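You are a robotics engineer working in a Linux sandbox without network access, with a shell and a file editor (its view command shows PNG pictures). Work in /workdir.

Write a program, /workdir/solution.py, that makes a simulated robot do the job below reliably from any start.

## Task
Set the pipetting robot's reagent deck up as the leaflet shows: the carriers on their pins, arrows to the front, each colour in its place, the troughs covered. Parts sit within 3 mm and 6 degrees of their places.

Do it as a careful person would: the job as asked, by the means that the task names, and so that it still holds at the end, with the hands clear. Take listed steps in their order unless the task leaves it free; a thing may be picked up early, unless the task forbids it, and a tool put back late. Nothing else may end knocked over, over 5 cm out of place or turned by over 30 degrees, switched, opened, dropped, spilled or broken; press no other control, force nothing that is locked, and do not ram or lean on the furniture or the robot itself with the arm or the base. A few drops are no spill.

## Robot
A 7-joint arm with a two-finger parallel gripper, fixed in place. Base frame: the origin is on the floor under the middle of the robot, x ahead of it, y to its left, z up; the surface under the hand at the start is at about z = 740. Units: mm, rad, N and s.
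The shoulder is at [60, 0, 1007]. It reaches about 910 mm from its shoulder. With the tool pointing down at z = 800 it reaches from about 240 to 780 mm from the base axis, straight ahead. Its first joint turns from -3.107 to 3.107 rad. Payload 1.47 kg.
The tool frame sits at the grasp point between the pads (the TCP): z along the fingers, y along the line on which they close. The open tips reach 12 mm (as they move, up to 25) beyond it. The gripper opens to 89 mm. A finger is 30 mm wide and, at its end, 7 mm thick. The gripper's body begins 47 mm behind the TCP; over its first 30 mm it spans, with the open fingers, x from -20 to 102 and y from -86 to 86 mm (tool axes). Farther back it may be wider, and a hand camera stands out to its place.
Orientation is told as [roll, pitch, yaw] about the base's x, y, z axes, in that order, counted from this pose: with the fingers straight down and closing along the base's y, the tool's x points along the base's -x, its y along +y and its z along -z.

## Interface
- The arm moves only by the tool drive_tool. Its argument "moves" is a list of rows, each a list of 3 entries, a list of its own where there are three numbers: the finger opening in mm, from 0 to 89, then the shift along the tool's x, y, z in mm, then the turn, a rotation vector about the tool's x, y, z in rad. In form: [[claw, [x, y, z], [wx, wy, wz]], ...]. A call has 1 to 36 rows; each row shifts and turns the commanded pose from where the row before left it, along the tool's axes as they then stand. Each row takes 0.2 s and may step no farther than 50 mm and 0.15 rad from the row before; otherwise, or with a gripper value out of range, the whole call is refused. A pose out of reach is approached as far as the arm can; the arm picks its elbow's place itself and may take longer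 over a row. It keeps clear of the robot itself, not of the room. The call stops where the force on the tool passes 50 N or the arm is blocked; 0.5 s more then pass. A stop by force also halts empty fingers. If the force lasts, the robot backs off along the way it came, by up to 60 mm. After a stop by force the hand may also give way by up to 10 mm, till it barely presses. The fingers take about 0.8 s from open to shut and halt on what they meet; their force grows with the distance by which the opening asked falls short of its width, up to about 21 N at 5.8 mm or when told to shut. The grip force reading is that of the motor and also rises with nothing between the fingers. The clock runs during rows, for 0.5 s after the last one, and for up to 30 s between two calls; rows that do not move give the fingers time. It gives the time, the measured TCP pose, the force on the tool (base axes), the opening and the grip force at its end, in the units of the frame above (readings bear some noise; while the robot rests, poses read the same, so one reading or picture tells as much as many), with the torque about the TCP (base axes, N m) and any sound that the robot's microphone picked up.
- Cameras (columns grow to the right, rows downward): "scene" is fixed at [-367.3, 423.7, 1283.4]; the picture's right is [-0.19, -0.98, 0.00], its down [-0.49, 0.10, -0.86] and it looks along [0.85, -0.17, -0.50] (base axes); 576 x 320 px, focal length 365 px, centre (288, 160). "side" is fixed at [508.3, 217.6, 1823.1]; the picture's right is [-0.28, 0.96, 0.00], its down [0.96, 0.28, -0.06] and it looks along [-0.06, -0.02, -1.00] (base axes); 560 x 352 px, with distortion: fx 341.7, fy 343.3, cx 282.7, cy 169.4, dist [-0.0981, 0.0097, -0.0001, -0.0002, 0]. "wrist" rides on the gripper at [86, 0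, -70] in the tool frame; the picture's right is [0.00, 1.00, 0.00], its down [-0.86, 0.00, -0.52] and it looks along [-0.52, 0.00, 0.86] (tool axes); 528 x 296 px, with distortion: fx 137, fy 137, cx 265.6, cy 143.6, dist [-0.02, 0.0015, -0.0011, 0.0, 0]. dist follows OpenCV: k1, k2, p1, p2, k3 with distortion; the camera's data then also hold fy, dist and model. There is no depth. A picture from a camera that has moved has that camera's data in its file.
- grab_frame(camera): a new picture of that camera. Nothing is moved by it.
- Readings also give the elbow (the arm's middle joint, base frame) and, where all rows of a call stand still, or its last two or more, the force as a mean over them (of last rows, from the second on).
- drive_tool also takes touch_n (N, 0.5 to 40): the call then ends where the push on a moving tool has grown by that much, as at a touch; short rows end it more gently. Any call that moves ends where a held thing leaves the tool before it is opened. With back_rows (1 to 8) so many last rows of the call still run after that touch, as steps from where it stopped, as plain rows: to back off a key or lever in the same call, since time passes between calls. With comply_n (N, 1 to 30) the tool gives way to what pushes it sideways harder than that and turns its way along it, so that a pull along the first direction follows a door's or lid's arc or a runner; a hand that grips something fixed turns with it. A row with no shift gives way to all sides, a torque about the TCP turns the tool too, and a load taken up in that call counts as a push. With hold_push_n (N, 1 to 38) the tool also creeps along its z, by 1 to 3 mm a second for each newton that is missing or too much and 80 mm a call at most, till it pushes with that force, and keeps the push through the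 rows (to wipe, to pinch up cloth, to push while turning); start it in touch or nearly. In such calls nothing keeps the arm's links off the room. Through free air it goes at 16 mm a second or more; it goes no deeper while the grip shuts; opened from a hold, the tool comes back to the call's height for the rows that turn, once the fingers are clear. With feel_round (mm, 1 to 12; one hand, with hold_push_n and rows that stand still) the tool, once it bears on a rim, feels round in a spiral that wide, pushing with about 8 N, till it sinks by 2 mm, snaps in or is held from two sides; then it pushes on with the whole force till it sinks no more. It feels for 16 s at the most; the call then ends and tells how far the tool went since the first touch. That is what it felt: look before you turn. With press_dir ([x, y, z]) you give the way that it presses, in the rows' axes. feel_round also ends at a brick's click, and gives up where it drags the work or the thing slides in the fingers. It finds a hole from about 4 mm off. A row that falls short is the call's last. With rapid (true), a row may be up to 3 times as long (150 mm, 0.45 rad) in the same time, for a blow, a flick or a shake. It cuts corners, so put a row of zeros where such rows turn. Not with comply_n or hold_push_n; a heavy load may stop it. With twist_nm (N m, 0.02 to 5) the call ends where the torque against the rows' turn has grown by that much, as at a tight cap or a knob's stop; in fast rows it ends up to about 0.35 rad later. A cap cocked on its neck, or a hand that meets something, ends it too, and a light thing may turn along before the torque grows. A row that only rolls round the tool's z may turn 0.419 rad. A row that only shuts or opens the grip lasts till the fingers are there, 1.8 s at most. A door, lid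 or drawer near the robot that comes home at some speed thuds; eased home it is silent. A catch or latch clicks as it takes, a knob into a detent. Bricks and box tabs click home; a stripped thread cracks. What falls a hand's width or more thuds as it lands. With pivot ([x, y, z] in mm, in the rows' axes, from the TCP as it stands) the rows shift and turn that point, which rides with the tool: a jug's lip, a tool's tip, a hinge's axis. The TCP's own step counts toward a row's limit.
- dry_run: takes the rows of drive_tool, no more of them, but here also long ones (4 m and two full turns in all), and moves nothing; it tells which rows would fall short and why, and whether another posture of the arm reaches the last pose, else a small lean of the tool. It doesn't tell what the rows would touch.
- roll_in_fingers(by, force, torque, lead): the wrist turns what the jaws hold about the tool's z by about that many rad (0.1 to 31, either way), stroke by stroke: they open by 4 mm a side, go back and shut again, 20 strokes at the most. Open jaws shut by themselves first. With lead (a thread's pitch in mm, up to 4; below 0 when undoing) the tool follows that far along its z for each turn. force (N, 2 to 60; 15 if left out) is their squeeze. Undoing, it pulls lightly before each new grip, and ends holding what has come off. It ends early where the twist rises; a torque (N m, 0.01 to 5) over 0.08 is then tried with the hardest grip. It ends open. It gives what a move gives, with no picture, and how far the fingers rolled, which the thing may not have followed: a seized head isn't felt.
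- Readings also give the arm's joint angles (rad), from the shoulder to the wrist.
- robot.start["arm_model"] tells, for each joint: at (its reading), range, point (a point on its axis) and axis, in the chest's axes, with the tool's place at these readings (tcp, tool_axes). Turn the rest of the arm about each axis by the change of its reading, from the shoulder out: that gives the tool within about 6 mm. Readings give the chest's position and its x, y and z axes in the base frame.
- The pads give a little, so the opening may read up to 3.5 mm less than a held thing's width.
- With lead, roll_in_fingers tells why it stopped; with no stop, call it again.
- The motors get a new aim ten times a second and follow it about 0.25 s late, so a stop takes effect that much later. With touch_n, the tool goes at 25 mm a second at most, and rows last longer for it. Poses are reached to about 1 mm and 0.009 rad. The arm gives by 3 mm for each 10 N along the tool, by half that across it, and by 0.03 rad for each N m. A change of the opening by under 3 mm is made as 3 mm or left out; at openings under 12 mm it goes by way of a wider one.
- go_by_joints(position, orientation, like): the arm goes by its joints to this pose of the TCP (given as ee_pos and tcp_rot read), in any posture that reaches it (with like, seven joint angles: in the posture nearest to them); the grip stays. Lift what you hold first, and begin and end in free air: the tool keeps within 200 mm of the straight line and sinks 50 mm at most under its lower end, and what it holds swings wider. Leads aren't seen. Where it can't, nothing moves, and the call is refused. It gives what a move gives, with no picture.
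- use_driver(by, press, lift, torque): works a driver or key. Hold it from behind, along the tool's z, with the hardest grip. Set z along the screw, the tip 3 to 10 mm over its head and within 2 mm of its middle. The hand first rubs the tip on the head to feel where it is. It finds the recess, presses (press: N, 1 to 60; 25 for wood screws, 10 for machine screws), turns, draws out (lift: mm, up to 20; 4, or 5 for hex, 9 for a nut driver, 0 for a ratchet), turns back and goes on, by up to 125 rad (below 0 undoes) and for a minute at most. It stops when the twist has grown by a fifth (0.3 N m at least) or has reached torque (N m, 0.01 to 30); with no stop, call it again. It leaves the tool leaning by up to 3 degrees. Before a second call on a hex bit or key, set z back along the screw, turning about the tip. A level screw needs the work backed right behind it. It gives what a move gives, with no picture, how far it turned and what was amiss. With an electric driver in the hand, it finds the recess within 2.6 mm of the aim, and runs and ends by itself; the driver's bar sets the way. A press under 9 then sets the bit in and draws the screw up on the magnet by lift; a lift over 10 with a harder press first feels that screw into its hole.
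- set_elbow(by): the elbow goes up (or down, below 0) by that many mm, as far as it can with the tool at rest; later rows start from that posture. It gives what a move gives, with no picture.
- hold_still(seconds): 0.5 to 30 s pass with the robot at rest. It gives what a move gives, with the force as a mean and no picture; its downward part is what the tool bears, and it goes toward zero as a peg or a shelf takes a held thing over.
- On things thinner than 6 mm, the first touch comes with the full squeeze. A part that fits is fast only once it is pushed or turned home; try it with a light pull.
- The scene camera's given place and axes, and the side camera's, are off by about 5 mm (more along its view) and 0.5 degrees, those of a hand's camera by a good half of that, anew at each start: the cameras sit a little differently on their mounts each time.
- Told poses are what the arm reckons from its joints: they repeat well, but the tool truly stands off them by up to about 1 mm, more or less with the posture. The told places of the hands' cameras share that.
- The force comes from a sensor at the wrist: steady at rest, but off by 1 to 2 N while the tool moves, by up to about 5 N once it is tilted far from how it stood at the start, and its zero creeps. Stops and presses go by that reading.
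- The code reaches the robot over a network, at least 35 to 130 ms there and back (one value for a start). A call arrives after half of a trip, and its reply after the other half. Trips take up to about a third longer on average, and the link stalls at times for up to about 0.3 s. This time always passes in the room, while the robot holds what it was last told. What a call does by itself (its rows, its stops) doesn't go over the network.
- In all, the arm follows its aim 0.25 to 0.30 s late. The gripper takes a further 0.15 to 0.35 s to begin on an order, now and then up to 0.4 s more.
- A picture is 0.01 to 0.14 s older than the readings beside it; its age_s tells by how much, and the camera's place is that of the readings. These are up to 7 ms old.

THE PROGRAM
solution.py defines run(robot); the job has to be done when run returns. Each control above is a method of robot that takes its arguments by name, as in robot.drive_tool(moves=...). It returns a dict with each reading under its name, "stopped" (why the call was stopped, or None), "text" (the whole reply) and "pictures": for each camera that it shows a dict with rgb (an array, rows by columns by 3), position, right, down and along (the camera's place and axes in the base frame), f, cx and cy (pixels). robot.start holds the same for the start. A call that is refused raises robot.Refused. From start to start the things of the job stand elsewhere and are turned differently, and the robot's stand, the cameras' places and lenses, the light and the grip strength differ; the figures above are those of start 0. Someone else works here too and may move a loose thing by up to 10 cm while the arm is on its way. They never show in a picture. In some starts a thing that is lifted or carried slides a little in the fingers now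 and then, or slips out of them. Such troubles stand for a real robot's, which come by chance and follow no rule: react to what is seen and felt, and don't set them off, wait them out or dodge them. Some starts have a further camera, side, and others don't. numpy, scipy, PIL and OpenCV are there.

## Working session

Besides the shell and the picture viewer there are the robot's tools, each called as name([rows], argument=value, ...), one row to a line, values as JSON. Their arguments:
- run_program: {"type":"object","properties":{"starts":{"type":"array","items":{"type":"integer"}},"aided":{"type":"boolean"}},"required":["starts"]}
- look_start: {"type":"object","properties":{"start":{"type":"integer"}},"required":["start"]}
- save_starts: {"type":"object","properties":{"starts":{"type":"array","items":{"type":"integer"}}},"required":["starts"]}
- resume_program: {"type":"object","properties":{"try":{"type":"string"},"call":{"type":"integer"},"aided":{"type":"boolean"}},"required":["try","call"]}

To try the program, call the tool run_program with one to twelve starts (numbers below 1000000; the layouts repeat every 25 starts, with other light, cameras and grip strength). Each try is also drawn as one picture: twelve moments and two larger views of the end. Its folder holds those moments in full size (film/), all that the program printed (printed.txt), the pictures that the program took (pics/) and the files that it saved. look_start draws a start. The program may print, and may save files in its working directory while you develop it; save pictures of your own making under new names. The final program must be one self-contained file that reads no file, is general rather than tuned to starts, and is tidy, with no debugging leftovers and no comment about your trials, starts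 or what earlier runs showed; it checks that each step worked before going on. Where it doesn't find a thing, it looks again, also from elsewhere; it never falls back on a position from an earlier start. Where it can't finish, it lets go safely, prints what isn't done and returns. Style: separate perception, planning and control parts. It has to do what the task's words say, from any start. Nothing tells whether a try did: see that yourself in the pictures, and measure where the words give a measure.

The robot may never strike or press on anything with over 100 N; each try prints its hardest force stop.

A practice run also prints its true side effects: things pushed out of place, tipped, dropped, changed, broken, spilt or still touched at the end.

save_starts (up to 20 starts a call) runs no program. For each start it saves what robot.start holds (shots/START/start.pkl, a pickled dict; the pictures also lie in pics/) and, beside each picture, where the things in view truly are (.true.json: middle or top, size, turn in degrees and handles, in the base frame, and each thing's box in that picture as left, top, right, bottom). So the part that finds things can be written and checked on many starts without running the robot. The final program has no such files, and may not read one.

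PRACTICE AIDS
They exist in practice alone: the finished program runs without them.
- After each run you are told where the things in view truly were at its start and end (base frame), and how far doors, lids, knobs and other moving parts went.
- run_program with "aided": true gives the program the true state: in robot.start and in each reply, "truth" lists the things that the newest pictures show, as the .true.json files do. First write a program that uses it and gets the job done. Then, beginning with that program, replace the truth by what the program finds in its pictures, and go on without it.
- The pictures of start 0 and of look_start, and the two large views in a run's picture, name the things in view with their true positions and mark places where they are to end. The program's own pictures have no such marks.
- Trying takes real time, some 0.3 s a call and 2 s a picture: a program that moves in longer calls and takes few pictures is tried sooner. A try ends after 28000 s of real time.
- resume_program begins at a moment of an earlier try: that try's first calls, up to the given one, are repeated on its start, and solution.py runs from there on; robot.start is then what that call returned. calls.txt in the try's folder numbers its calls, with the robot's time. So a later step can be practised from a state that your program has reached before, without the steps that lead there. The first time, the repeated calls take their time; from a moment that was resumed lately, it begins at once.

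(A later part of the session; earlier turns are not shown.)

View /workdir/v/m24c.png

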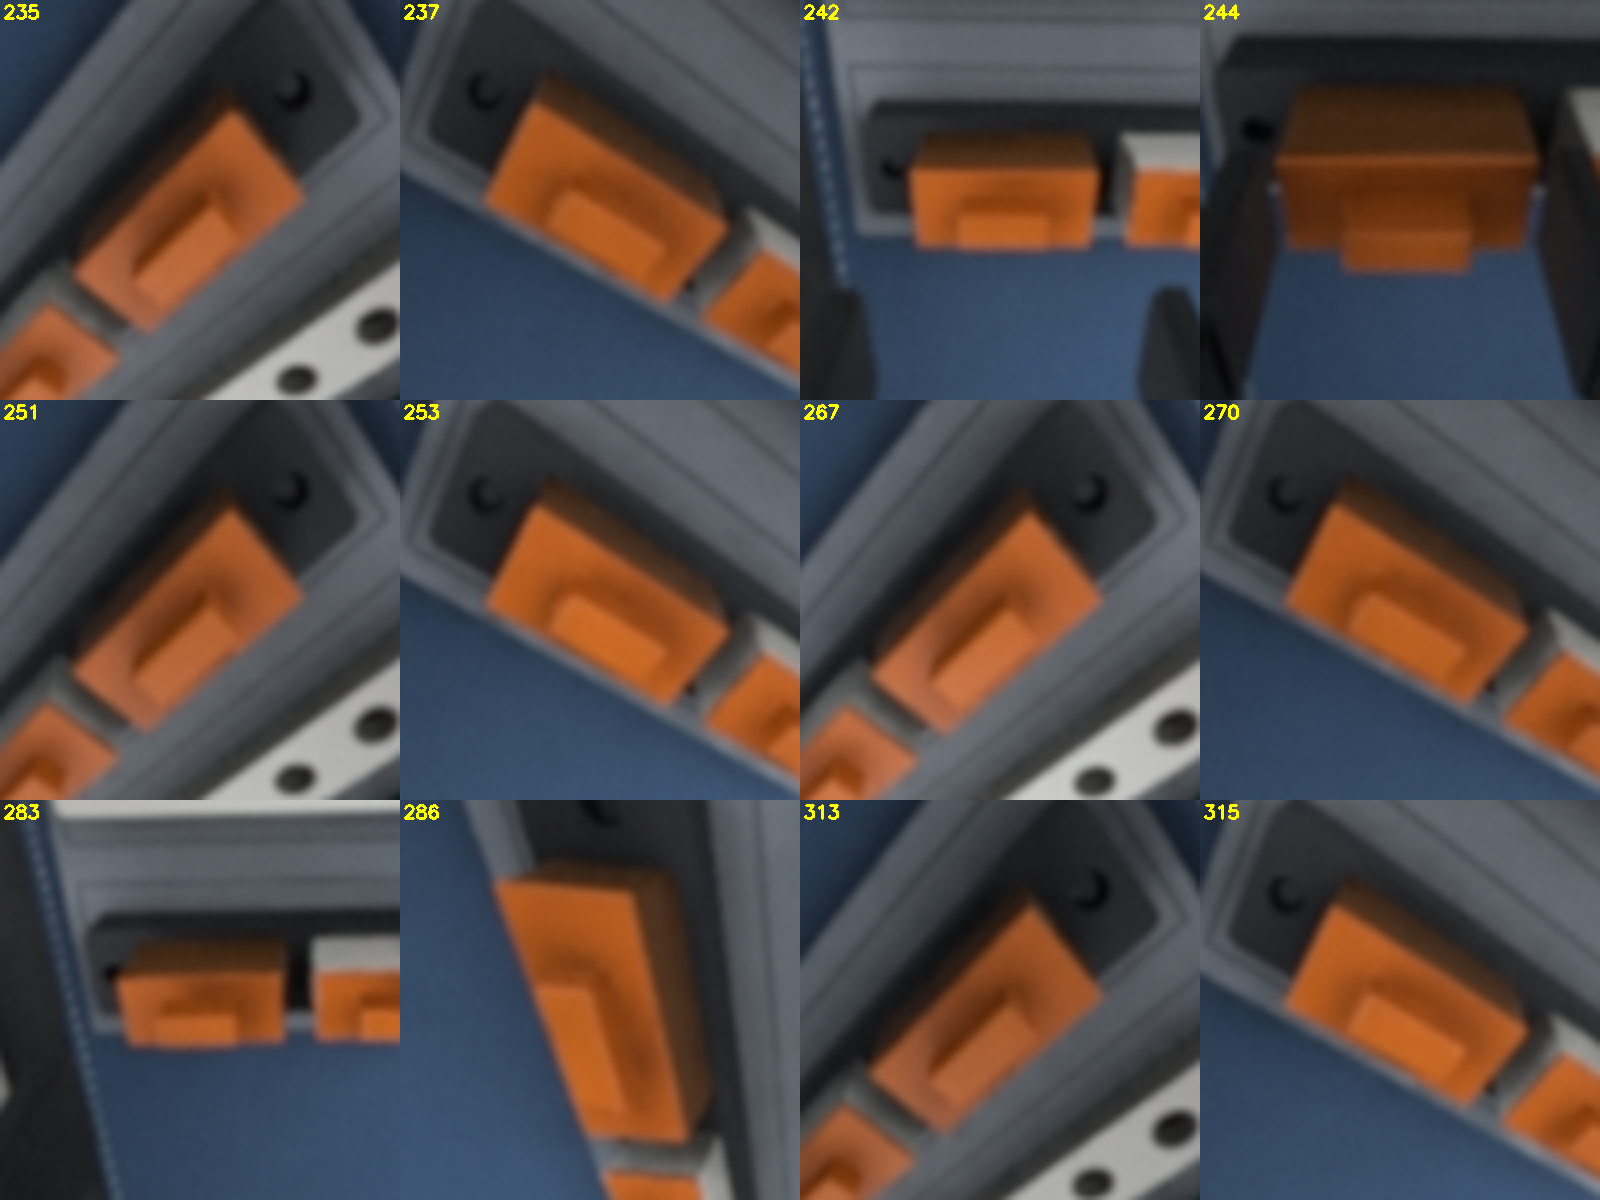

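```bash
cd /workdir && for f in rl.py reh.py q35.py q34.py build.sh final.sh; do echo "=== $f"; head -c 2500 $f; done; sed -n 1039,1046p solution.py
```

```text
=== rl.py
"""helpers for run logs"""
from ds import *
import lib,sys,time
np.set_printoptions(precision=2,suppress=True,linewidth=170)
class Log:
    def __init__(s,name):
        s.d=pickle.load(open(glob.glob(f'runs/{name}*/log.pkl')[0],'rb'));s.b=b=Bench()
        b._lay_deck(s.d['deck']);b.leaflet,b.mount,b.white=s.d['leaflet'],s.d['mount'],s.d['white'];s.ev=s.d['events']
    def view(s,i):
        e=s.d['log'][i];return s.b.view(e['pic'],e['T'],e['w'])
    def truth(s,i): return s.d['log'][i]['truth']
    def at(s,e):
        for p,T,k in zip(s.b.parts,e['poses'],e['seated']): p.pose,p.is_seated=T,k
        return s.b.parts[e['part']],[s.view(i) for i in e['views']]
    def event(s,kind,v): return [e for e in s.ev if e['kind']==kind and v in e['views']]
def crop(view,items,centre,half=40,s=6):
    im=overlay(view,items,s);u=view.pixels(carry(view.inward,centre))[0];x,y=((u+.5)*s).astype(int)
    im=cv2.copyMakeBorder(im,*[half*s]*4,cv2.BORDER_CONSTANT);return im[y:y+2*half*s,x:x+2*half*s]
=== reh.py
"""kinematic rehearsal with perfect perception: python reh.py seed seconds [tumble]"""
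from p1 import *
import types
lib.note=lambda k,*a: None
class Fake:
    Refused=Exception
    def __init__(s,st,b):
        s.b=b;s.K=Kinematics(st);s.w=89.;s.held=None;s.T=tool_pose(carry(b.deck,(0,0,250)),np.arctan2(b.deck[1,3],b.deck[0,3]));s.start=s.read();s.bad={};s.calls=0;s.true={p:p.pose for p in b.parts}
    def read(s):
        return {'ee_pos':s.T[:3,3],'tcp_rot':Rotation.from_matrix(s.T[:3,:3]@FINGERS_DOWN).as_euler('xyz'),'gripper_width':s.w,'joint angles':np.zeros(7),'stopped':None,'force':0}
    def check(s,T,guarded):
        hp=carry(T,FINE(round(s.w)));lo=hp[:,2].min()
        things=[(p.name,[x.moved(s.true[p]) for x in p.shape.solids]) for p in s.b.parts if not(s.held and p is s.held[0])]+[('leaflet',[x.moved(s.b.leaflet) for x in s.b.sheet.solids]),('deck',[x.moved(s.b.deck) for x in s.b.board.solids])]
        groups=[('hand',hp)]+([('load',carry(T@s.held[1],s.held[0].shape.corners))] if s.held and not guarded else [])
        for who,pts in groups:
            for n,so in things:
                for x in so:
                    if norm(x.frame[:3,3]-pts.mean(0))>x.radius+260 : continue
                    near=pts[norm(pts-x.frame[:3,3])<x.radius+10]
                    if not len(near): continue
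                    g=x.gap(near).min()
                    if g<(0.5 if guarded else 2.5 if s.slow else 6):
                        k=(s.job,who,n,'guard' if guarded else 'slow' if s.slow else 'fast');s.bad[k]=min(s.bad.get(k,99),round(float(g),1))
    def drive_tool(s,moves,**k):
        s.calls+=1
        for claw,d,r in moves:
            G=s.T@pose(d,r);n=int(max(norm(np.array(d))/10,norm(np.array(r))/.04))+1;s.slow=norm(np.array(d))<16 and norm(np.array(r))<.03
            if norm(np.array(d))+norm(np.array(r))>0:
                if k.get('touch_n')==3: return s.read()
                for i in range(n): s.check(blend(s.T,G,(i+1)/n),'touch_n' in k)
            s.T=G
            if claw==0 and s.held is None:
                h=s.handler;s.w=h.plan.width;s.held=(h.part,inverse(h.plan.grip))
            elif claw>0:
                if s.held: s.true[s.held[0]]=shifted(s.T@s.held[1],1.5*Z);s.held=None
                s.w=claw
        return s.read()
@cache
def FINE(w): return np.vstack([x.surface(5 if x.radius<30 else 9) for x in finger_solids(w)]+[x.surface(10 if x.radius<100 else 15) for x in HAND_SOLIDS+CAMERA_SOLIDS])
lib.Scout.look=lambda s: types.S=== q35.py
from rl import *
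lib.note=lambda *a:None
k=int(sys.argv[1])
for d in sorted(sum((glob.glob(f'runs/{p}*/log.pkl') for p in sys.argv[2:]),[]))[k::2]:
    name=d.split('/')[1];L=Log(name);b=L.b;r=[]
    for e in L.ev:
        if e['kind']!='find' or len(e['views'])!=2 or e['T'] is None: continue
        p,vs=L.at(e);p.pose=e['T']
        if not p.can_be_seated or distance(p.pose,b.goal(p))>15: continue
        so=b.loose_solids();seen=fit(b.plate,b.plate_pose,vs,[2,2,0,0,0,.015],so);a,c=(closeness(b.plate,T,vs,so) for T in (seen,b.plate_pose));r.append(a/c)
        old=b.plate_pose;b.track_plate(vs)
        if b.plate_pose is not old: off=inverse(old)@b.plate_pose;print('  FIRED',name,e['views'],p.name,off[:2,3],round(off[1,0]*160,1),round(a,2),round(c,2))
    print(name,len(r),np.sort(r)[-3:],flush=True)
=== q34.py
from rl import *
lib.note=lambda *a:None
for name in sys.argv[1:]:
    L=Log(name);b=L.b;out=[]
    for e in L.ev:
        if e['kind']!='find' or len(e['views'])!=2 or e['T'] is None: continue
        p,vs=L.at(e);p.pose=e['T']
        if not p.can_be_seated or distance(p.pose,b.goal(p))>15: continue
        seen=fit(b.plate,b.deck,vs,[2,2,0,0,0,.015],b.loose_solids());off=inverse(b.deck)@seen
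        t=[t for t in L.truth(e['views'][-1]) if t['name']=='deck plate']
        print(name,e['views'],p.name,off[:2,3],round(off[1,0]*160,1),'true',t and (carry(inverse(b.deck),t[0]['centre'])[:2]),judge(b.plate,seen,vs,b.loose_solids()),judge(b.plate,b.deck,vs,b.loose_solids()),round(closeness(b.plate,seen,vs,b.loose_solids()),2),round(closeness(b.plate,b.deck,vs,b.loose_solids()),2))
=== build.sh
#!/bin/bash
# ./build.sh [extra dev file] -> solution.py ; ./build.sh lib -> lib.py
cd /workdir
if [ "$1" = lib ]; then cat src/*.py note.py > lib.py; else cat src/*.py $1 > solution.py; fi
=== final.sh
#!/bin/bash
# final.sh OUT : the program without dev notes, with two blank lines before each section
cd /workdir
cat src/*.py | grep -v '^ *note(' | python3 -c "
import sys,re
s=sys.stdin.read()
s=re.sub(r'\n+(# =====[^\n]*)\n+(?=class|def|@)',r'\n\n\n\1\n\n',s)
s=re.sub(r'\n+(# =====[^\n]*)\n+',r'\n\n\n\1\n\n',s)
sys.stdout.write(s.rstrip()+'\n')" > $1
            best = max([best] + flipped, key=fine_worth)
        if near is not None and part.can_be_seated and region(self.goal(part)[:3, 3]):
            home = fit(part.shape, self.goal(part), views, [0.6, 0.6, 0.1, 0, 0, 0.01], solids, (2.5, 1.5))
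            best = home if best is None or worth(home) > 0.85 * worth(best) else best
        if best is not None and part.shape.mouth is not None:
            best = max(best, best @ part.flips[0], key=lambda T: hollowness(part.shape, T, views, solids))
        return best
```

```bash
cd /workdir && cat src/c_kit.py
```

```text
# ========================================================================= the kit

TABLE = 740.0                        # the bench top in the base frame
BOARD, PLATE = 8.0, 22.5             # the tops of the kit's board and deck plate above the bench
LANES, PIN = (-82, 0, 82), 76.5      # the pins stand at these x, and at y = -PIN and +PIN
CARRIER, POCKET = 20.0, 15.0         # a carrier's height and the depth of its pockets


def outline(width, length=None, corner=0.0, at=(0, 0)):
    """An anticlockwise rectangle with rounded corners; without a length, a circle."""
    if length is None:
        length, corner = width, width / 2
    angles = (np.arange(24 if corner else 4) + 0.5) * np.pi / (12 if corner else 2)
    out = np.stack([np.cos(angles), np.sin(angles)], 1)
    return at + np.sign(out) * (np.array([width, length]) / 2 - corner) + 1.004 * corner * out


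def at_height(points, z):
    return np.column_stack([points, np.broadcast_to(z, len(points))])


def between(low, high, step):
    """The middles of equal stretches, each about a step long."""
    count = max(1, round((high - low) / step))
    return low + (np.arange(count) + 0.5) * (high - low) / count


def walk(polygon, step):
    """Evenly spaced points round a polygon, and its direction at each."""
    sides = np.roll(polygon, -1, 0) - polygon
    ends = np.cumsum(norm(sides))
    way = between(0, ends[-1], min(step, ends[-1] / 6))
    side = np.searchsorted(ends, way)
    along = unit(sides[side])
    return polygon[side] + sides[side] - (ends[side] - way)[:, None] * along, along


def is_within(polygon, points):
    contour = polygon.astype(np.float32)
    return np.array([cv2.pointPolygonTest(contour, tuple(p[:2]), False) > 0 for p in points], bool)


class Shape:
    """A thing's solids, visible edges and coloured skin.  Its origin is the middle of its foot.

    An edge row holds a point, a direction and the normals of the two faces that meet there.
    A skin row holds a point and a normal.  The details are a further shape that helps a close fit
    but is too fine to search by.  The mouth is the rim of a vessel's open top.  The slants are
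    the angles at which a thing without flat sides rests.
    """

    def __init__(self, step):
        self.step, self.solids, self.skin = step, [], {}
        self.edges, self.details, self.mouth, self.slants = np.zeros((0, 4, 3)), None, None, ()

    def add_edges(self, *columns):
        self.edges = np.vstack([self.edges, np.stack(np.broadcast_arrays(*columns), 1)])

    def add_skin(self, colour, points, normals):
        rows = np.stack(np.broadcast_arrays(points, normals), 1)
        self.skin[colour] = np.vstack([self.skin.get(colour, rows[:0]), rows])

    def blank(self, polygon, z):
        """Take the skin off a patch of a level face."""
        for colour, rows in self.skin.items():
            self.skin[colour] = rows[~(is_within(polygon, rows[:, 0]) & (rows[:, 0, 2] == z))]
        return self

    def prism(self, polygon, bottom, top, colour, rims=(-1, 1)):
        """Add an upright prism; rims names its visible ends, -1 below and 1 above."""
        (x0, y0), (x1, y1) = polygon.min(0), polygon.max(0)
        is_round = len(polygon) > 4 and np.ptp(norm(polygon - polygon.mean(0))) < 0.01
        self.solids.append(Solid.between((x0, x1), (y0, y1), (bottom, top), is_round))
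        points, along = walk(polygon, self.step)
        along = at_height(along, 0)
        grid = np.array(list(itertools.product(between(x0, x1, self.step), between(y0, y1, self.step))))
        self.blank(polygon, bottom)
        for side in rims:
            z = top if side > 0 else bottom
            self.add_edges(at_height(points, z), along, side * Z, np.cross(along, Z))
            self.add_skin(colour, at_height(grid[is_within(polygon, grid)], z), side * Z)
        walls = np.cross(at_height(unit(np.roll(polygon, -1, 0) - polygon), 0), Z)
        for z in between(bottom, top, self.step):
            self.add_edges(at_height(polygon, z), Z, walls, np.roll(walls, 1, 0))
            self.add_skin(colour, at_height(points, z), np.cross(along, Z))
        return self

    def mark(self, polygon, z, side=1, colour=None):
        """Draw an outline on an upper or lower face: a hole's rim or a printed sign."""
        points, along = walk(polygon, self.step)
        self.add_edges(at_height(points, z), at_height(along, 0), side * Z, side * Z)
        self.blank(polygon, z)
        if colour:
            self.add_skin(colour, at_height([polygon.mean(0)], z), side * Z)
        return self

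    def hollow(self, inner, rim, z):
        """Open the top face: the mouth's outline, and the line that runs round on the middle of its rim."""
        self.mouth = at_height(walk(rim, 3)[0], z)
        return self.mark(inner, z)

    def moved(self, T):
        out = Shape(self.step)
        out.solids = [solid.moved(T) for solid in self.solids]
        out.edges = self.edges @ T[:3, :3].T
        out.edges[:, 0] += T[:3, 3]
        for colour, rows in self.skin.items():
            out.add_skin(colour, carry(T, rows[:, 0]), rows[:, 1] @ T[:3, :3].T)
        return out

    def with_edges_along(self, direction):
        out = copy.copy(self.in_detail)
        out.edges = out.edges[abs(out.edges[:, 1] @ direction) > 0.6]
        return out

    @cached_property
    def in_detail(self):
        out = copy.copy(self)
        if self.details is not None:
            out.edges, out.skin = np.vstack([self.edges, self.details.edges]), self.skin | self.details.skin
        return out

    @cached_property
    def holds(self):
        """The solids by which the thing may be gripped."""
        return self.solids[:1]

    @cached_property
    def hull(self):
        return np.vstack([solid.surface(self.step) for solid in self.solids])

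    @cached_property
    def corners(self):
        """Few points that still tell where the shape touches the ground."""
        return np.vstack([solid.surface(max(12, self.size.max() / 8)) for solid in self.solids])

    @cached_property
    def size(self):
        return np.ptp(self.hull, axis=0)

    @cached_property
    def middle(self):
        return self.hull.min(0) + self.size / 2


def carrier_shape(width, colour, ink, pockets):
    """A bar with a hole for a pin at each end, two arrows at its front (-y) and pockets."""
    shape = Shape(6).prism(outline(width, 174, 4), 0, CARRIER, colour)
    for y, bore in ((-PIN, 6.7), (PIN, 9.7)):
        shape.mark(outline(bore, at=(0, y)), CARRIER).mark(outline(bore, at=(0, y)), 0, -1)
    for x in (-11, 11):
        shape.mark(np.array([(x - 4.5, -75.3), (x, -84), (x + 4.5, -75.3)]), CARRIER, colour=ink)
    for pocket in pockets:
        shape.mark(pocket, CARRIER)
    return shape


def trough_shape(colour):
    return Shape(5).prism(outline(28, 58), 0, 40, colour).hollow(outline(22, 52), outline(25, 55), 40)


def lid_shape():
    """A plug, a plate and a handle."""
    shape = Shape(4).prism(outline(21, 51), 0, 7.5, "orange", rims=(-1,))
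    shape.prism(outline(28, 58), 7.5, 10, "orange").prism(outline(12, 28), 10, 23, "orange", rims=(1,))
    shape.holds, shape.slants = shape.solids, np.radians([65, 121.6, 90])
    return shape


def vial_shape(colour):
    """A foot, a body with a white label round it and a cap."""
    shape = Shape(4).prism(outline(14), 0, 2, colour, rims=())
    shape.prism(outline(16), 2, 25, colour, rims=(-1,)).prism(outline(16.2), 25, 35, "white")
    shape.prism(outline(16), 35, 47, colour, rims=()).prism(outline(17.6), 47, 59, colour, rims=(1,))
    shape.holds = [Solid.between((-8.8, 8.8), (-8.8, 8.8), (0, 59), True)]
    return shape


def rack_shape():
    """A block with a field of tips on it; the outer ones show well."""
    shape = Shape(5).prism(outline(44, 58), 0, 35.5, "purple").blank(outline(36, 54), 35.5)
    shape.solids.append(Solid.between((-17, 17), (-26, 26), (35.5, 46)))
    shape.details = Shape(5)
    for spot in itertools.product((-13.5, 13.5), np.linspace(-22.5, 22.5, 6)):
        shape.details.prism(outline(7.4, at=spot), 37, 46, "tips", rims=(1,)).mark(outline(3.3, at=spot), 46)
    return shape


def cup_shape():
    return Shape(5).prism(outline(38), 0, 54, "grey").hollow(outline(33.2), outline(35.6), 54)


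def deck_shape(with_rack=False, with_board=False):
    """The deck plate with its pins, the storage rack beside it and the board under both; y runs toward the back."""
    shape = Shape(12)
    if with_board:
        shape.prism(outline(820, 270, at=(0, -15)), 0, BOARD, "board", rims=(1,))
    shape.prism(outline(250, 200), BOARD, PLATE - 0.5, "plate", rims=(1,))
    if with_rack:
        shape.prism(outline(170, 34, 4, at=(249, -110)), BOARD, 24, "white", rims=(1,))
        for x in (181.5, 226.5, 271.5, 316.5):
            shape.mark(outline(17, at=(x, -110)), 24)
    shape.solids += [Solid.between((x - 4, x + 4), (y - 4, y + 4), (BOARD, 35), True)
                     for x in LANES for y in (-PIN, PIN)]
    return shape


def leaflet_shape():
    """A sheet that leans back on a strut; the origin is the middle of its lower edge."""
    shape = Shape(10).prism(outline(420, 297, at=(0, 148.5)), -2, 0, "white", rims=(1,))
    shape = shape.moved(pose((0, 0, 2), X * np.radians(62)))
    shape.solids += [Solid.between((-210, 210), (0, 193), (0, 3))]
    return shape


UPRIGHT, UPSIDE_DOWN = np.eye(4), spin(Y * np.pi)
ON_SIDE, ON_END = [spin(Y * np.pi / 2), spin(-Y * np.pi / 2)], [spin(X * np.pi / 2), spin(-X * np.pi / 2)]


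@dataclass(eq=False)
class Part:
    """A loose part, and its place: on the deck or on the part that bears it."""
    name: str
    shape: Shape
    colour: str
    seat: tuple                     # where its foot belongs, in the frame of what bears it
    bearer: "Part" = None
    symmetry: int = 2               # how many turns about its z axis look alike; 0 if round
    depth: float = POCKET           # how far it sinks into its place
    pose: np.ndarray = None         # where it was last seen or put
    is_seated: bool = False

    @property
    def can_be_seated(self):
        return self.bearer is None or self.bearer.is_seated

    @property
    def middle(self):
        return carry(self.pose, self.shape.middle)

    @property
    def stances(self):
        """The ways in which it can lie on a level top, from upright to upside down."""
        lying = ON_END[::self.symmetry] + ON_SIDE[::self.symmetry] if self.symmetry else ON_END[:1]
        return [UPRIGHT, *([spin(Y * slant) for slant in self.shape.slants] or lying), UPSIDE_DOWN]

    @property
    def twins(self):
        """The turns about its z axis that leave it looking the same."""
        count = self.symmetry or 24
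        return poses((0, 0, 0), matrices(np.outer(np.arange(count) * 2 * np.pi / count, Z)))

    @property
    def flips(self):
        """The half turns that change its looks but hardly its outline; a thing without flat sides has none."""
        middle, axes = self.shape.holds[0].frame[:3, 3], (X, Y, Z) if self.symmetry == 1 else [X]
        return [] if len(self.shape.slants) else [pose(middle, axis * np.pi) @ pose(-middle) for axis in axes]

    @property
    def solids(self):
        return [solid.moved(self.pose) for solid in self.shape.solids]


def leaflet_steps():
    """The parts in the order of the leaflet's steps, each with its place."""
    floor = CARRIER - POCKET
    trough_ys = {"white": -35, "brown": 35}
    vial_ys = {"red": -54, "yellow": -18, "green": 18, "blue": 54}
    rack_y, cup_y = -34, 40
    kinds = [("trough carrier", 40, "black", "white", [outline(29.3, 59.3, at=(0, y)) for y in trough_ys.values()]),
             ("vial carrier", 34, "white", "ink", [outline(17, at=(0, y)) for y in vial_ys.values()]),
             ("tip carrier", 56, "teal", "white", [outline(45.3, 59.3, at=(0, rack_y)), outline(39, at=(0, cup_y))])]
    carriers = [Part(name, carrier_shape(width, colour, ink, pockets), colour, (x, 0, PLATE), symmetry=1, depth=11)
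                for x, (name, width, colour, ink, pockets) in zip(LANES, kinds)]
    troughs = [Part(f"{colour} trough", trough_shape(colour), colour, (0, y, floor), carriers[0])
               for colour, y in trough_ys.items()]
    lids = [Part(f"lid of the {trough.name}", lid_shape(), "orange", (0, 0, 32.5), trough, depth=7.5)
            for trough in troughs]
    vials = [Part(f"{colour} vial", vial_shape(colour), colour, (0, y, floor), carriers[1], symmetry=0)
             for colour, y in vial_ys.items()]
    return carriers + troughs + lids + vials + [
        Part("used tip cup", cup_shape(), "grey", (0, cup_y, floor), carriers[2], symmetry=0),
        Part("tip rack", rack_shape(), "purple", (0, rack_y, floor), carriers[2])]
```

```bash
cd /workdir && cat src/e_perception.py | head -n 420
```

```text
# ====================================================================== perception

# Red less green and blue less green as shares of the sum, how far they spread, and the range
# of the brightness's logarithm, all with the deck plate as white.
COLOURS = {
    "black": (0, 0.01, 0.04, -3, -0.7), "ink": (0, -0.01, 0.06, -3, -0.15),
    "grey": (0, 0.005, 0.035, -1.3, -0.1), "plate": (0, 0, 0.06, -0.3, 0.35),
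    "white": (0.012, -0.015, 0.035, -0.5, 2), "board": (-0.055, 0.075, 0.05, -1, -0.1),
    "teal": (-0.19, 0.01, 0.07, -1.6, 0.1), "orange": (0.26, -0.135, 0.065, -1, 1),
    "brown": (0.14, -0.08, 0.055, -2, -0.45), "red": (0.32, -0.005, 0.08, -1.5, 1),
    "yellow": (0.08, -0.26, 0.085, -1.4, 1), "green": (-0.24, -0.15, 0.095, -1.7, 1),
    "blue": (-0.1, 0.22, 0.06, -1.6, 1), "purple": (0.075, 0.2, 0.065, -1.4, 1),
    "tips": (0.01, -0.01, 0.06, -1.5, 2)}
SATURATION = (0.75, 1.35)       # how much paler or deeper a colour may look in gloss and shade
ENOUGH = np.array([0.42, 0.27, 12])     # the least colour match, edge match and number of edges
LENIENT = 0.6                   # the share of that which does where a part is expected
CRISP = 0.53                    # a closeness of edges that chance hardly reaches
SHADE = 0.35                    # by how much the logarithm of the brightness drops within a mouth, at least
FULL = 127                      # what stands for 1 in a map of bytes
NUDGE = 130.0                   # how far from its last place a part is looked for at first


class View:
    """A picture of the hand camera, freed of distortion, with the maps drawn from it."""

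    def __init__(self, picture, tool, opening):
        self.f, self.centre = picture["f"], np.array([picture["cx"], picture["cy"]]) - 0.5
        square = np.array([[self.f, 0, self.centre[0]], [0, self.f, self.centre[1]], [0, 0, 1]])
        lens = square.copy()
        lens[1, 1] = picture.get("fy", self.f)
        self.size = np.array(picture["rgb"].shape[1::-1])
        grid = cv2.initUndistortRectifyMap(lens, np.array(picture.get("dist", [0.0] * 5)), None, square,
                                           tuple(self.size), cv2.CV_32FC1)
        self.rgb = cv2.remap(picture["rgb"].astype(np.float32), *grid, cv2.INTER_CUBIC,
                             borderMode=cv2.BORDER_REPLICATE)
        axes = Rotation.from_matrix(np.transpose([picture["right"], picture["down"], picture["along"]]))
        self.told = pose(picture["position"], axes.as_matrix())
        self.tool, self.opening = tool, opening
        self.hand = [solid.moved(tool) for solid in finger_solids(opening) + HAND_SOLIDS[:1]]
        self.correct(np.eye(4), np.percentile(self.rgb, 85, axis=(0, 1)))

    def correct(self, mount, white):
        """Take on the camera's true place on its mount and its white balance."""
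        self.frame, self.white, self.maps = self.told @ mount, white, {}
        self.eye, self.inward = self.frame[:3, 3], inverse(self.frame)
        return self

    def pixels(self, points):
        """Project points given in the camera's frame; tell which fall into the picture."""
        depth = points[..., 2:]
        uv = self.f * points[..., :2] / np.maximum(depth, 1) + self.centre
        return uv, (depth[..., 0] > 10) & ((uv > 3) & (uv < self.size - 4)).all(-1)

    def sees(self, points, solids=()):
        """Which points are in the picture and hidden neither by the hand nor by the solids."""
        seen = self.pixels(carry(self.inward, points))[1]
        for group, margin in ((self.hand, 0.5), (solids, -0.4)):
            for solid in group:
                seen[seen] = solid.crossing(self.eye, points[seen], margin) >= 1
        return seen

    @cached_property
    def is_open(self):
        """The pixels that the hand does not cover."""
        mask = np.ones(self.size[::-1], np.uint8)
        for solid in self.hand:
            uv = self.pixels(carry(inverse(self.told), solid.surface(100)))[0]
            cv2.fillConvexPoly(mask, cv2.convexHull(uv.round().astype(np.int32)), 0)
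        return cv2.erode(mask, np.ones((5, 5))) > 0

    def rays(self, uv):
        return at_height((uv - self.centre) / self.f, 1) @ self.frame[:3, :3].T

    def evidence(self, colour, blur):
        """How well each pixel fits a colour; for None, its edge strength along the doubled angle.

        The values come as bytes, with FULL for 1.  The maps of the edges and of the last two colours are kept.
        """
        maps = self.maps[colour] = self.maps.pop(colour, {})
        for stale in [name for name in self.maps if name][:-2]:
            del self.maps[stale]
        if blur not in maps:
            spread = cv2.GaussianBlur(self._colour_map(*COLOURS[colour]) if colour else self._edge_map(), (0, 0), blur)
            if colour is None:
                spread *= (0.4 + blur) / np.maximum(1, (0.4 + blur) * cv2.magnitude(*cv2.split(spread)))[..., None]
            maps[blur] = np.rint(FULL * spread).astype(np.int8)
        return maps[blur]

    def _colour_map(self, red, blue, spread, darkest, brightest):
        r, g, b = cv2.split(np.maximum(cv2.GaussianBlur(self.rgb, (0, 0), 0.7), 0) / self.white.astype(np.float32))
        total = r + g + b + 0.15
        r, b, light = (r - g) / total, (b - g) / total, np.log(total / 3)
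        depth = np.clip((r * red + b * blue) / (red ** 2 + blue ** 2 + 1e-9), *SATURATION)
        off = ((r - depth * red) ** 2 + (b - depth * blue) ** 2) / spread ** 2
        off += ((light - np.clip(light, darkest, brightest)) / 0.15) ** 2
        return 1 / (1 + off ** 2)

    def _edge_map(self):
        smooth = cv2.GaussianBlur(self.rgb, (0, 0), 0.9)
        across, down = (cv2.Sobel(smooth, -1, *order) / 4 for order in ((1, 0), (0, 1)))
        xx, yy, xy = ((a * b).sum(-1) for a, b in ((across, across), (down, down), (across, down)))
        scale = cv2.dilate(xx + yy, np.ones((3, 3))) + self.faint(smooth.mean(-1)) ** 2
        return (np.dstack([xx - yy, 2 * xy]) / scale[..., None]).astype(np.float32)

    def faint(self, brightness):
        """The contrast at which an edge counts by half."""
        return 0.06 * brightness + 0.03 * self.white.mean()

    def sample(self, uv):
        uv = uv.astype(np.float32)
        return cv2.remap(self.rgb, uv[..., 0], uv[..., 1], cv2.INTER_LINEAR, borderMode=cv2.BORDER_REPLICATE)

    def colours_at(self, points, solids=()):
        """The colours of those of the points that are in sight."""
        return self.sample(self.pixels(carry(self.inward, points))[0][None])[0, self.sees(points, solids)]


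def facing(points, normals, eyes):
    """The cosine between each face's normal and the way to each eye."""
    squares = (eyes ** 2).sum(-1)[..., None] - 2 * eyes @ points.T + (points ** 2).sum(1)
    return (eyes @ normals.T - (points * normals).sum(1)) / np.sqrt(squares + 1)


def showing(edges, eyes):
    """Which edges show from each eye: marks and creases on faces toward it, smooth edges in outline."""
    first, second = (facing(edges[:, 0], edges[:, i], eyes) for i in (2, 3))
    bend = (edges[:, 2] * edges[:, 3]).sum(1)
    return np.where((bend > 0.7) & (bend < 0.999), first * second < 0,
                    np.maximum(first, second) > np.where(bend > 0.7, 0.4, 0.15))


def trace(shape, T, view, reach, solids):
    """Look across a shape's edges for the picture's edges, up to reach pixels away.

    Gives the edge points and their gradients (pixels a mm) in the camera's frame,
    how far off the picture's edge lies from each, and how distinct that is (0 to 1).
    """
    edges = shape.in_detail.edges
    edges = edges[showing(edges, carry(inverse(T), view.eye))]
    edges = edges[view.sees(carry(T, edges[:, 0]), [s.moved(T) for s in shape.solids] + solids)]
    points, along = carry(view.inward @ T, edges[:, 0]), edges[:, 1] @ (view.inward @ T)[:3, :3].T
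    if not len(points):
        return points, points, np.zeros(0), np.zeros(0)
    plane = np.cross(points, along)
    plane /= norm(plane[:, :2])[:, None] + 1e-9
    normal, steps = plane[:, None, :2], np.arange(-reach - 1, reach + 1.01, 0.25)
    line = view.pixels(points)[0][:, None] + steps[:, None] * normal
    profile = np.mean([view.sample(line + k * normal[..., ::-1] * [1, -1]) for k in (-1, 0, 1)], axis=0)
    rise, steps = norm(profile[:, 6:] - profile[:, :-6]), steps[4:-4]
    before, here, after = rise[:, :-2], rise[:, 1:-1], rise[:, 2:]
    peaks = here * ((here >= before) & (here > after))
    best = np.arange(len(points)), np.argmax(peaks * np.exp(-0.6 * (steps / reach) ** 2), 1)
    bend = np.minimum(before - 2 * here + after, -1e-6)
    offset = steps[best[1]] + np.clip(0.125 * ((before - after) / bend)[best], -0.25, 0.25)
    faint = view.faint(profile.mean((1, 2)))
    return points, plane * view.f / points[:, 2:], offset, peaks[best] ** 2 / (peaks[best] ** 2 + faint ** 2)


def fit(shape, start, views, slack, solids=(), reaches=(4, 3, 2, 1.5), axes=np.eye(3), mount=None):
    """Move a shape's pose until its edges lie on those of the pictures.

    slack tells how far the pose is expected to be off, along and about the given axes.
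    Given a mount, the camera's place on it is fitted too, and comes back with the pose.
    """
    slack = np.r_[slack, np.repeat([3, 0.006], 3) * (mount is not None)] + 1e-6
    T, middle, change = start, carry(start, shape.middle), np.zeros(12)
    for reach in reaches:
        rows, offsets, weights = [], [], []
        for view in views:
            points, slope, offset, weight = trace(shape, T, view, reach, list(solids))
            lever, outward = (carry(view.frame, points) - middle) @ axes, slope @ view.inward[:3, :3] @ axes
            rows.append(np.hstack([outward, np.cross(lever, outward), -slope, -np.cross(points, slope)]))
            offsets.append(offset)
            weights.append(weight)
        rows, offsets, weights = np.vstack(rows), np.concatenate(offsets), np.concatenate(weights)
        step = np.zeros(12)
        for scale in reach * np.array([1, 0.5, 0.3, 0.3]):
            pull = rows.T * (weights / (1 + ((offsets - rows @ step) / scale) ** 2))
            step = np.linalg.solve(pull @ rows + np.diag(slack ** -2), pull @ offsets - change / slack ** 2)
        change += step
        T = pose(middle + axes @ change[:3], axes @ change[3:6]) @ shifted(start, -middle)
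        if mount is not None:
            for view in views:
                view.correct(mount @ pose(change[6:9], change[9:]), view.white)
    return T if mount is None else (T, mount @ pose(change[6:9], change[9:]))


def matches(shape, guesses, views, blur, thin=1, solids=None):
    """How well each of many poses fits the pictures: in colour and in edges, both 0 to 1,
    and how many edges it shows.  Lengthwise and crosswise edges must both be there.
    """
    edges = shape.edges[np.random.default_rng(0).permutation(len(shape.edges))[::thin]]
    lengthwise = abs(edges[:, 1, shape.size.argmax()]) > 0.99
    kinds = [rows for rows in (edges[lengthwise], edges[~lengthwise]) if len(rows)]
    layers = [(1 + i, None, rows) for i, rows in enumerate(kinds)]
    layers += [(0, colour, rows[::thin * (1 + len(rows) // 150)]) for colour, rows in shape.skin.items()]
    sums, counts, shown = np.zeros((3, 1 + len(kinds), len(guesses)))
    for view in views:
        frames = view.inward @ guesses
        eyes = -np.einsum("nji,nj->ni", frames[:, :3, :3], frames[:, :3, 3])
        weight = np.minimum(1, 200 / norm(eyes - shape.middle)) ** 3
        for group, colour, rows in layers:
            guess, row = np.nonzero(facing(rows[:, 0], rows[:, 1], eyes) > 0.25 if colour else showing(rows, eyes))
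            points = carry(frames, rows[:, 0])[guess, row]
            uv, seen = view.pixels(points)
            column, line = np.rint(uv * seen[:, None]).astype(int).T
            seen &= view.is_open[line, column] if solids is None else view.sees(carry(view.frame, points), solids)
            value = view.evidence(colour, blur)[line, column] / FULL
            if not colour:
                along = np.einsum("nij,nj->ni", frames[guess, :3, :3], rows[row, 1])
                x, y = unit(along[:, :2] - points[:, :2] * (along[:, 2:] / points[:, 2:])).T
                value = value[:, 0] * (y * y - x * x) - value[:, 1] * 2 * x * y
            sums[group] += weight * np.bincount(guess, value * seen, len(guesses))
            number = np.bincount(guess, seen, len(guesses))
            counts[group] += weight * number
            shown[group] = np.maximum(shown[group], number)
    means = sums / (counts + 3 / thin)
    edge = 1 / (1 / np.maximum(means[1:] + 0.1, 0.01)).mean(0) - 0.1
    return means[0], edge, shown[1:].sum(0)


def rate(shape, guesses, views, blur, thin=1, solids=None):
    """One figure to rank poses by: of two equal fits, the one that explains more edges wins."""
    colour, edge, shown = matches(shape, guesses, views, blur, thin, solids)
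    return colour * (edge + 0.05) * np.sqrt(shown)


def settle(shape, guesses, ground):
    """Lower or lift poses until the shape rests on the ground."""
    def lifts(batch):
        corners = carry(batch, shape.corners)
        return (ground(corners) - corners[..., 2]).max(1)

    guesses[:, 2, 3] += in_batches(lifts, guesses, 1000)
    return guesses


def propose(shape, colour, stances, views, ground, region, count, rng):
    """Poses that lay a level edge of the shape along an edge, near its colour, in a picture."""
    rays, weights = [], []
    for view in views:
        edge = view.evidence(None, 1) / np.float32(FULL)
        strength = norm(edge)
        is_ridge = (strength > 0.4) & (strength > 0.85 * cv2.dilate(strength, np.ones((3, 3))))
        weight = (is_ridge & view.is_open) * view.evidence(colour, 2) / FULL
        line, column = np.nonzero(weight > 0.05)
        angle = np.arctan2(edge[line, column, 1], edge[line, column, 0]) / 2
        uv = np.stack([column, line], 1)
        ray, beside = view.rays(uv), view.rays(uv + np.stack([-np.sin(angle), np.cos(angle)], 1))
        way = (TABLE + 25 - view.eye[2]) / np.minimum(ray[:, 2], -1e-3)
        keep = region(view.eye + way[:, None] * ray)
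        rays.append(np.stack(np.broadcast_arrays(view.eye, ray, np.cross(ray, beside)), 1)[keep])
        weights.append((weight[line, column] / np.maximum(way, 200))[keep])
    rays, weights = np.vstack(rays), np.concatenate(weights).astype(float)
    if not len(rays):
        return np.zeros((0, 4, 4))
    guesses = []
    for stance in stances:
        lying = shape.moved(stance)
        level = lying.edges[(abs(lying.edges[:, 1, 2]) < 0.01) & (lying.edges[:, 2:, 2].max(1) > 0.4)]
        share = count // 2 if stance is stances[0] else count // (2 * len(stances) - 2)
        eye, ray, plane = rays[rng.choice(len(rays), share, p=weights / weights.sum())].transpose(1, 0, 2)
        point, along = level[rng.integers(len(level), size=share), :2].transpose(1, 0, 2)
        yaw = np.arctan2(plane[:, 0], -plane[:, 1]) - np.arctan2(along[:, 1], along[:, 0])
        turns = matrices(np.outer(yaw + np.pi * rng.integers(2, size=share), Z))
        origin = eye + ray * (TABLE + 25 - eye[:, 2:]) / ray[:, 2:]
        for _ in range(2):
            height = ground(origin) + point[:, 2] - lying.hull[:, 2].min()
            origin = eye + ray * ((height - eye[:, 2]) / ray[:, 2])[:, None] - np.einsum("nij,nj->ni", turns, point)
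        guesses.append(poses(origin, turns) @ stance)
    guesses = np.vstack(guesses)
    return settle(shape, guesses[region(carry(guesses, shape.middle))], ground)


def leaders(spots, scores, count):
    """Pick the best, but with a handicap for each better one that lies near."""
    best = np.argsort(-scores)[:600]
    rivals = np.tril(norm(spots[best, None] - spots[best]) < 30, -1).sum(1)
    return best[np.argsort(-scores[best] / (1 + rivals / count) ** 2)[:count]]


def search(shape, colour, stances, views, ground, region, count, rng):
    """The few poses within a region that match the pictures best, by breeding good guesses."""
    guesses = propose(shape, colour, stances, views, ground, region, count, rng)
    if not len(guesses):
        return []
    lever, stretch = shape.size.max() / 2, np.clip(shape.size / 60, 0.7, 3)
    scores = in_batches(lambda batch: rate(shape, batch, views, 2.5, 3), guesses, 2000)
    for keep, scatter, blur, thin in ((80, 6, 2.5, 3), (40, 4, 2.5, 3), (24, 3, 1.5, 2), (12, 2, 1, 2), (8, 1.2, 1, 1)):
        guesses = guesses[leaders(carry(guesses, shape.middle), scores, keep)]
        brood = np.repeat(guesses, 24, 0)
        noise = rng.normal(size=(len(brood), 6)) * scatter * (np.arange(len(brood)) % 24 > 0)[:, None]
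        noise[:, 3:5] *= 2 * (len(stances) > 1) * (rng.random((len(brood), 1)) < 0.3)
        middles = carry(brood, shape.middle) + np.einsum("nij,nj->ni", brood[:, :3, :3], noise[:, :3] * stretch)
        brood = poses(middles, matrices(noise[:, 3:] / lever) @ brood[:, :3, :3]) @ pose(-shape.middle)
        brood = settle(shape, brood, ground)
        scores = rate(shape, brood, views, blur, thin).reshape(-1, 24)
        guesses, scores = brood[scores.argmax(1) + 24 * np.arange(len(scores))], scores.max(1)
    return list(guesses[np.argsort(-scores)])


class Relief:
    """A map of heights over the bench in 1 mm cells, laid along the deck's axes."""

    CORNER, CELLS = np.array([-750, -450]), np.array([1500, 1000])

    def __init__(self, deck, heights=None):
        self.deck = deck
        self.heights = np.full(self.CELLS, deck[2, 3], np.float32) if heights is None else heights

    def cells(self, points):
        spots = (points[..., :2] - self.deck[:2, 3]) @ self.deck[:2, :2] - self.CORNER
        return np.clip(np.rint(spots).astype(int), 0, self.CELLS - 1)

    def __call__(self, points):
        cells = self.cells(points)
        return self.heights[cells[..., 0], cells[..., 1]]

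    def plus(self, solids):
        """The map with these solids standing on it."""
        heights = self.heights.copy()
        for solid in solids:
            cells = self.cells(Solid(solid.frame, solid.half).surface(1e4))
            (x0, y0), (x1, y1) = cells.min(0), cells.max(0) + 1
            floor = carry(self.deck, at_height(np.mgrid[x0:x1, y0:y1].reshape(2, -1).T + self.CORNER, 0))
            top = floor[:, 2] + 500 * (1 - solid.crossing(floor + 500 * Z, floor))
            heights[x0:x1, y0:y1] = np.maximum(heights[x0:x1, y0:y1], top.reshape(x1 - x0, -1))
        return Relief(self.deck, heights)

    def widened(self, by):
        """The map with everything on it grown sideways, or shrunk if by is below zero."""
        disc = cv2.getStructuringElement(cv2.MORPH_ELLIPSE, (2 * abs(by) + 1,) * 2)
        return Relief(self.deck, (cv2.dilate if by > 0 else cv2.erode)(self.heights, disc))


def level(part, T):
    """The nearest pose in which the part lies flat, and the angle that it is off that."""
    ups = [(stance @ twin)[2, :3] for stance in part.stances for twin in part.twins]
    ups += [unit(T[2, :3] * [1, 1, 0])] if part.symmetry == 0 else []
    up = T[:3, :3] @ max(ups, key=lambda up: up @ T[2, :3])
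    middle, angle = carry(T, part.shape.middle), np.arccos(min(1, up[2]))
    return pose(middle, unit(np.cross(up, Z)) * angle) @ shifted(T, -middle), angle


def judge(shape, T, views, solids):
    """How well one pose fits the pictures in colour and in edges, and how many edges it shows."""
    return np.ravel(matches(shape, T[None], views, 0.7, 1, [solid.moved(T) for solid in shape.solids] + solids))


def closeness(shape, T, views, solids):
    """How finely a pose's edges lie on those of the pictures, from 0 to 1."""
    offsets, weights = np.hstack([trace(shape, T, view, 1.5, solids)[2:] for view in views])
    return (weights / (1 + (offsets / 0.4) ** 2)).sum() / (len(weights) + 1)


def hollowness(shape, T, views, solids):
    """How surely the pictures show a mouth where a pose has it: above zero for shade within a lighter rim,
    below zero for a plain face, and zero if that face is out of sight.
    """
    total = 0.0
    for view in views:
        sight = view.eye - carry(T, shape.mouth.mean(0))
        slant = unit(sight) @ T[:3, 2]
        rim = view.colours_at(carry(T, shape.mouth), solids)
        within = view.colours_at(carry(T, np.vstack([shape.mouth * [k, k, 1] for k in (0.2, 0.45, 0.7)])), solids)
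        if slant > 0.22 and min(len(rim), len(within) / 3) > 0.6 * len(shape.mouth):
            shade = np.log(np.median(rim.sum(1)) / np.percentile(within.sum(1), 20))
            note('shade', slant, norm(sight), shade)
            total += np.clip(shade - SHADE, -SHADE, SHADE) * (slant / norm(sight)) ** 2
    return total


def shows(shape, T, views, solids, strictness=1.0):
    """Whether the pictures bear out that the shape has this pose."""
    note('shows', judge(shape, T, views, solids))
    return (judge(shape, T, views, solids) > strictness * ENOUGH).all()


def refine(part, T, views, solids, ground, reaches=(4, 3, 2, 1.5)):
    """Fit a part's pose.  It is taken to lie level unless it clearly tilts, as on an edge it may."""
    shape, can_yaw = part.shape, part.symmetry > 0 or abs(T[2, 2]) < 0.5
    slack = [*(5 - 3.5 * abs(T[2, :3])), 0.15, 0.15, 0.15 * bool(part.symmetry)]
    free = fit(shape, T, views, slack, solids, reaches, T[:3, :3])
    flat, angle = level(part, free)
    slack = [5, 5, 1.5, 0, 0, 0.1 * can_yaw]
    if angle * shape.size.max() < 3.5:
        return fit(shape, flat, views, slack, solids, (1.5, 1.5))
    flat = fit(shape, settle(shape, flat[None], ground)[0], views, slack, solids, reaches)
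    doubt = 1.05 if np.ptp(ground(carry(free, shape.corners))) > 2 else 1.3
    as_flat, as_free = (judge(shape, T, views, solids)[:2].prod() for T in (flat, free))
    return flat if doubt * as_flat > as_free else free


class Bench:
    """What is known of the bench: the deck, the leaflet, the parts and the camera's errors."""

    def __init__(self):
        self.parts, self.rng = leaflet_steps(), np.random.default_rng(0)
        self.board, self.plate, self.sheet = deck_shape(True, True), deck_shape(), leaflet_shape()
        self.deck = self.plate_pose = self.leaflet = self.white = self.floor = self.wide_floors = None
        self.mount = np.eye(4)

    def view(self, picture, tool, opening):
        view = View(picture, tool, opening)
        return view if self.white is None else view.correct(self.mount, self.white)

    def loose_solids(self, without=None):
        solids = [] if self.leaflet is None else [solid.moved(self.leaflet) for solid in self.sheet.solids]
        return solids + [solid for part in self.parts if part is not without and part.pose is not None
                         for solid in part.solids]

    def solids(self, without=None):
        return [solid.moved(self.deck) for solid in self.board.solids] + self.loose_solids(without)

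    def ground(self, part):
        """What the part could rest on.  The pocket that is meant for it is hollow."""
        ground = self.floor.plus(self.loose_solids(part))
        if part.bearer is not None and part.bearer.is_seated:
```

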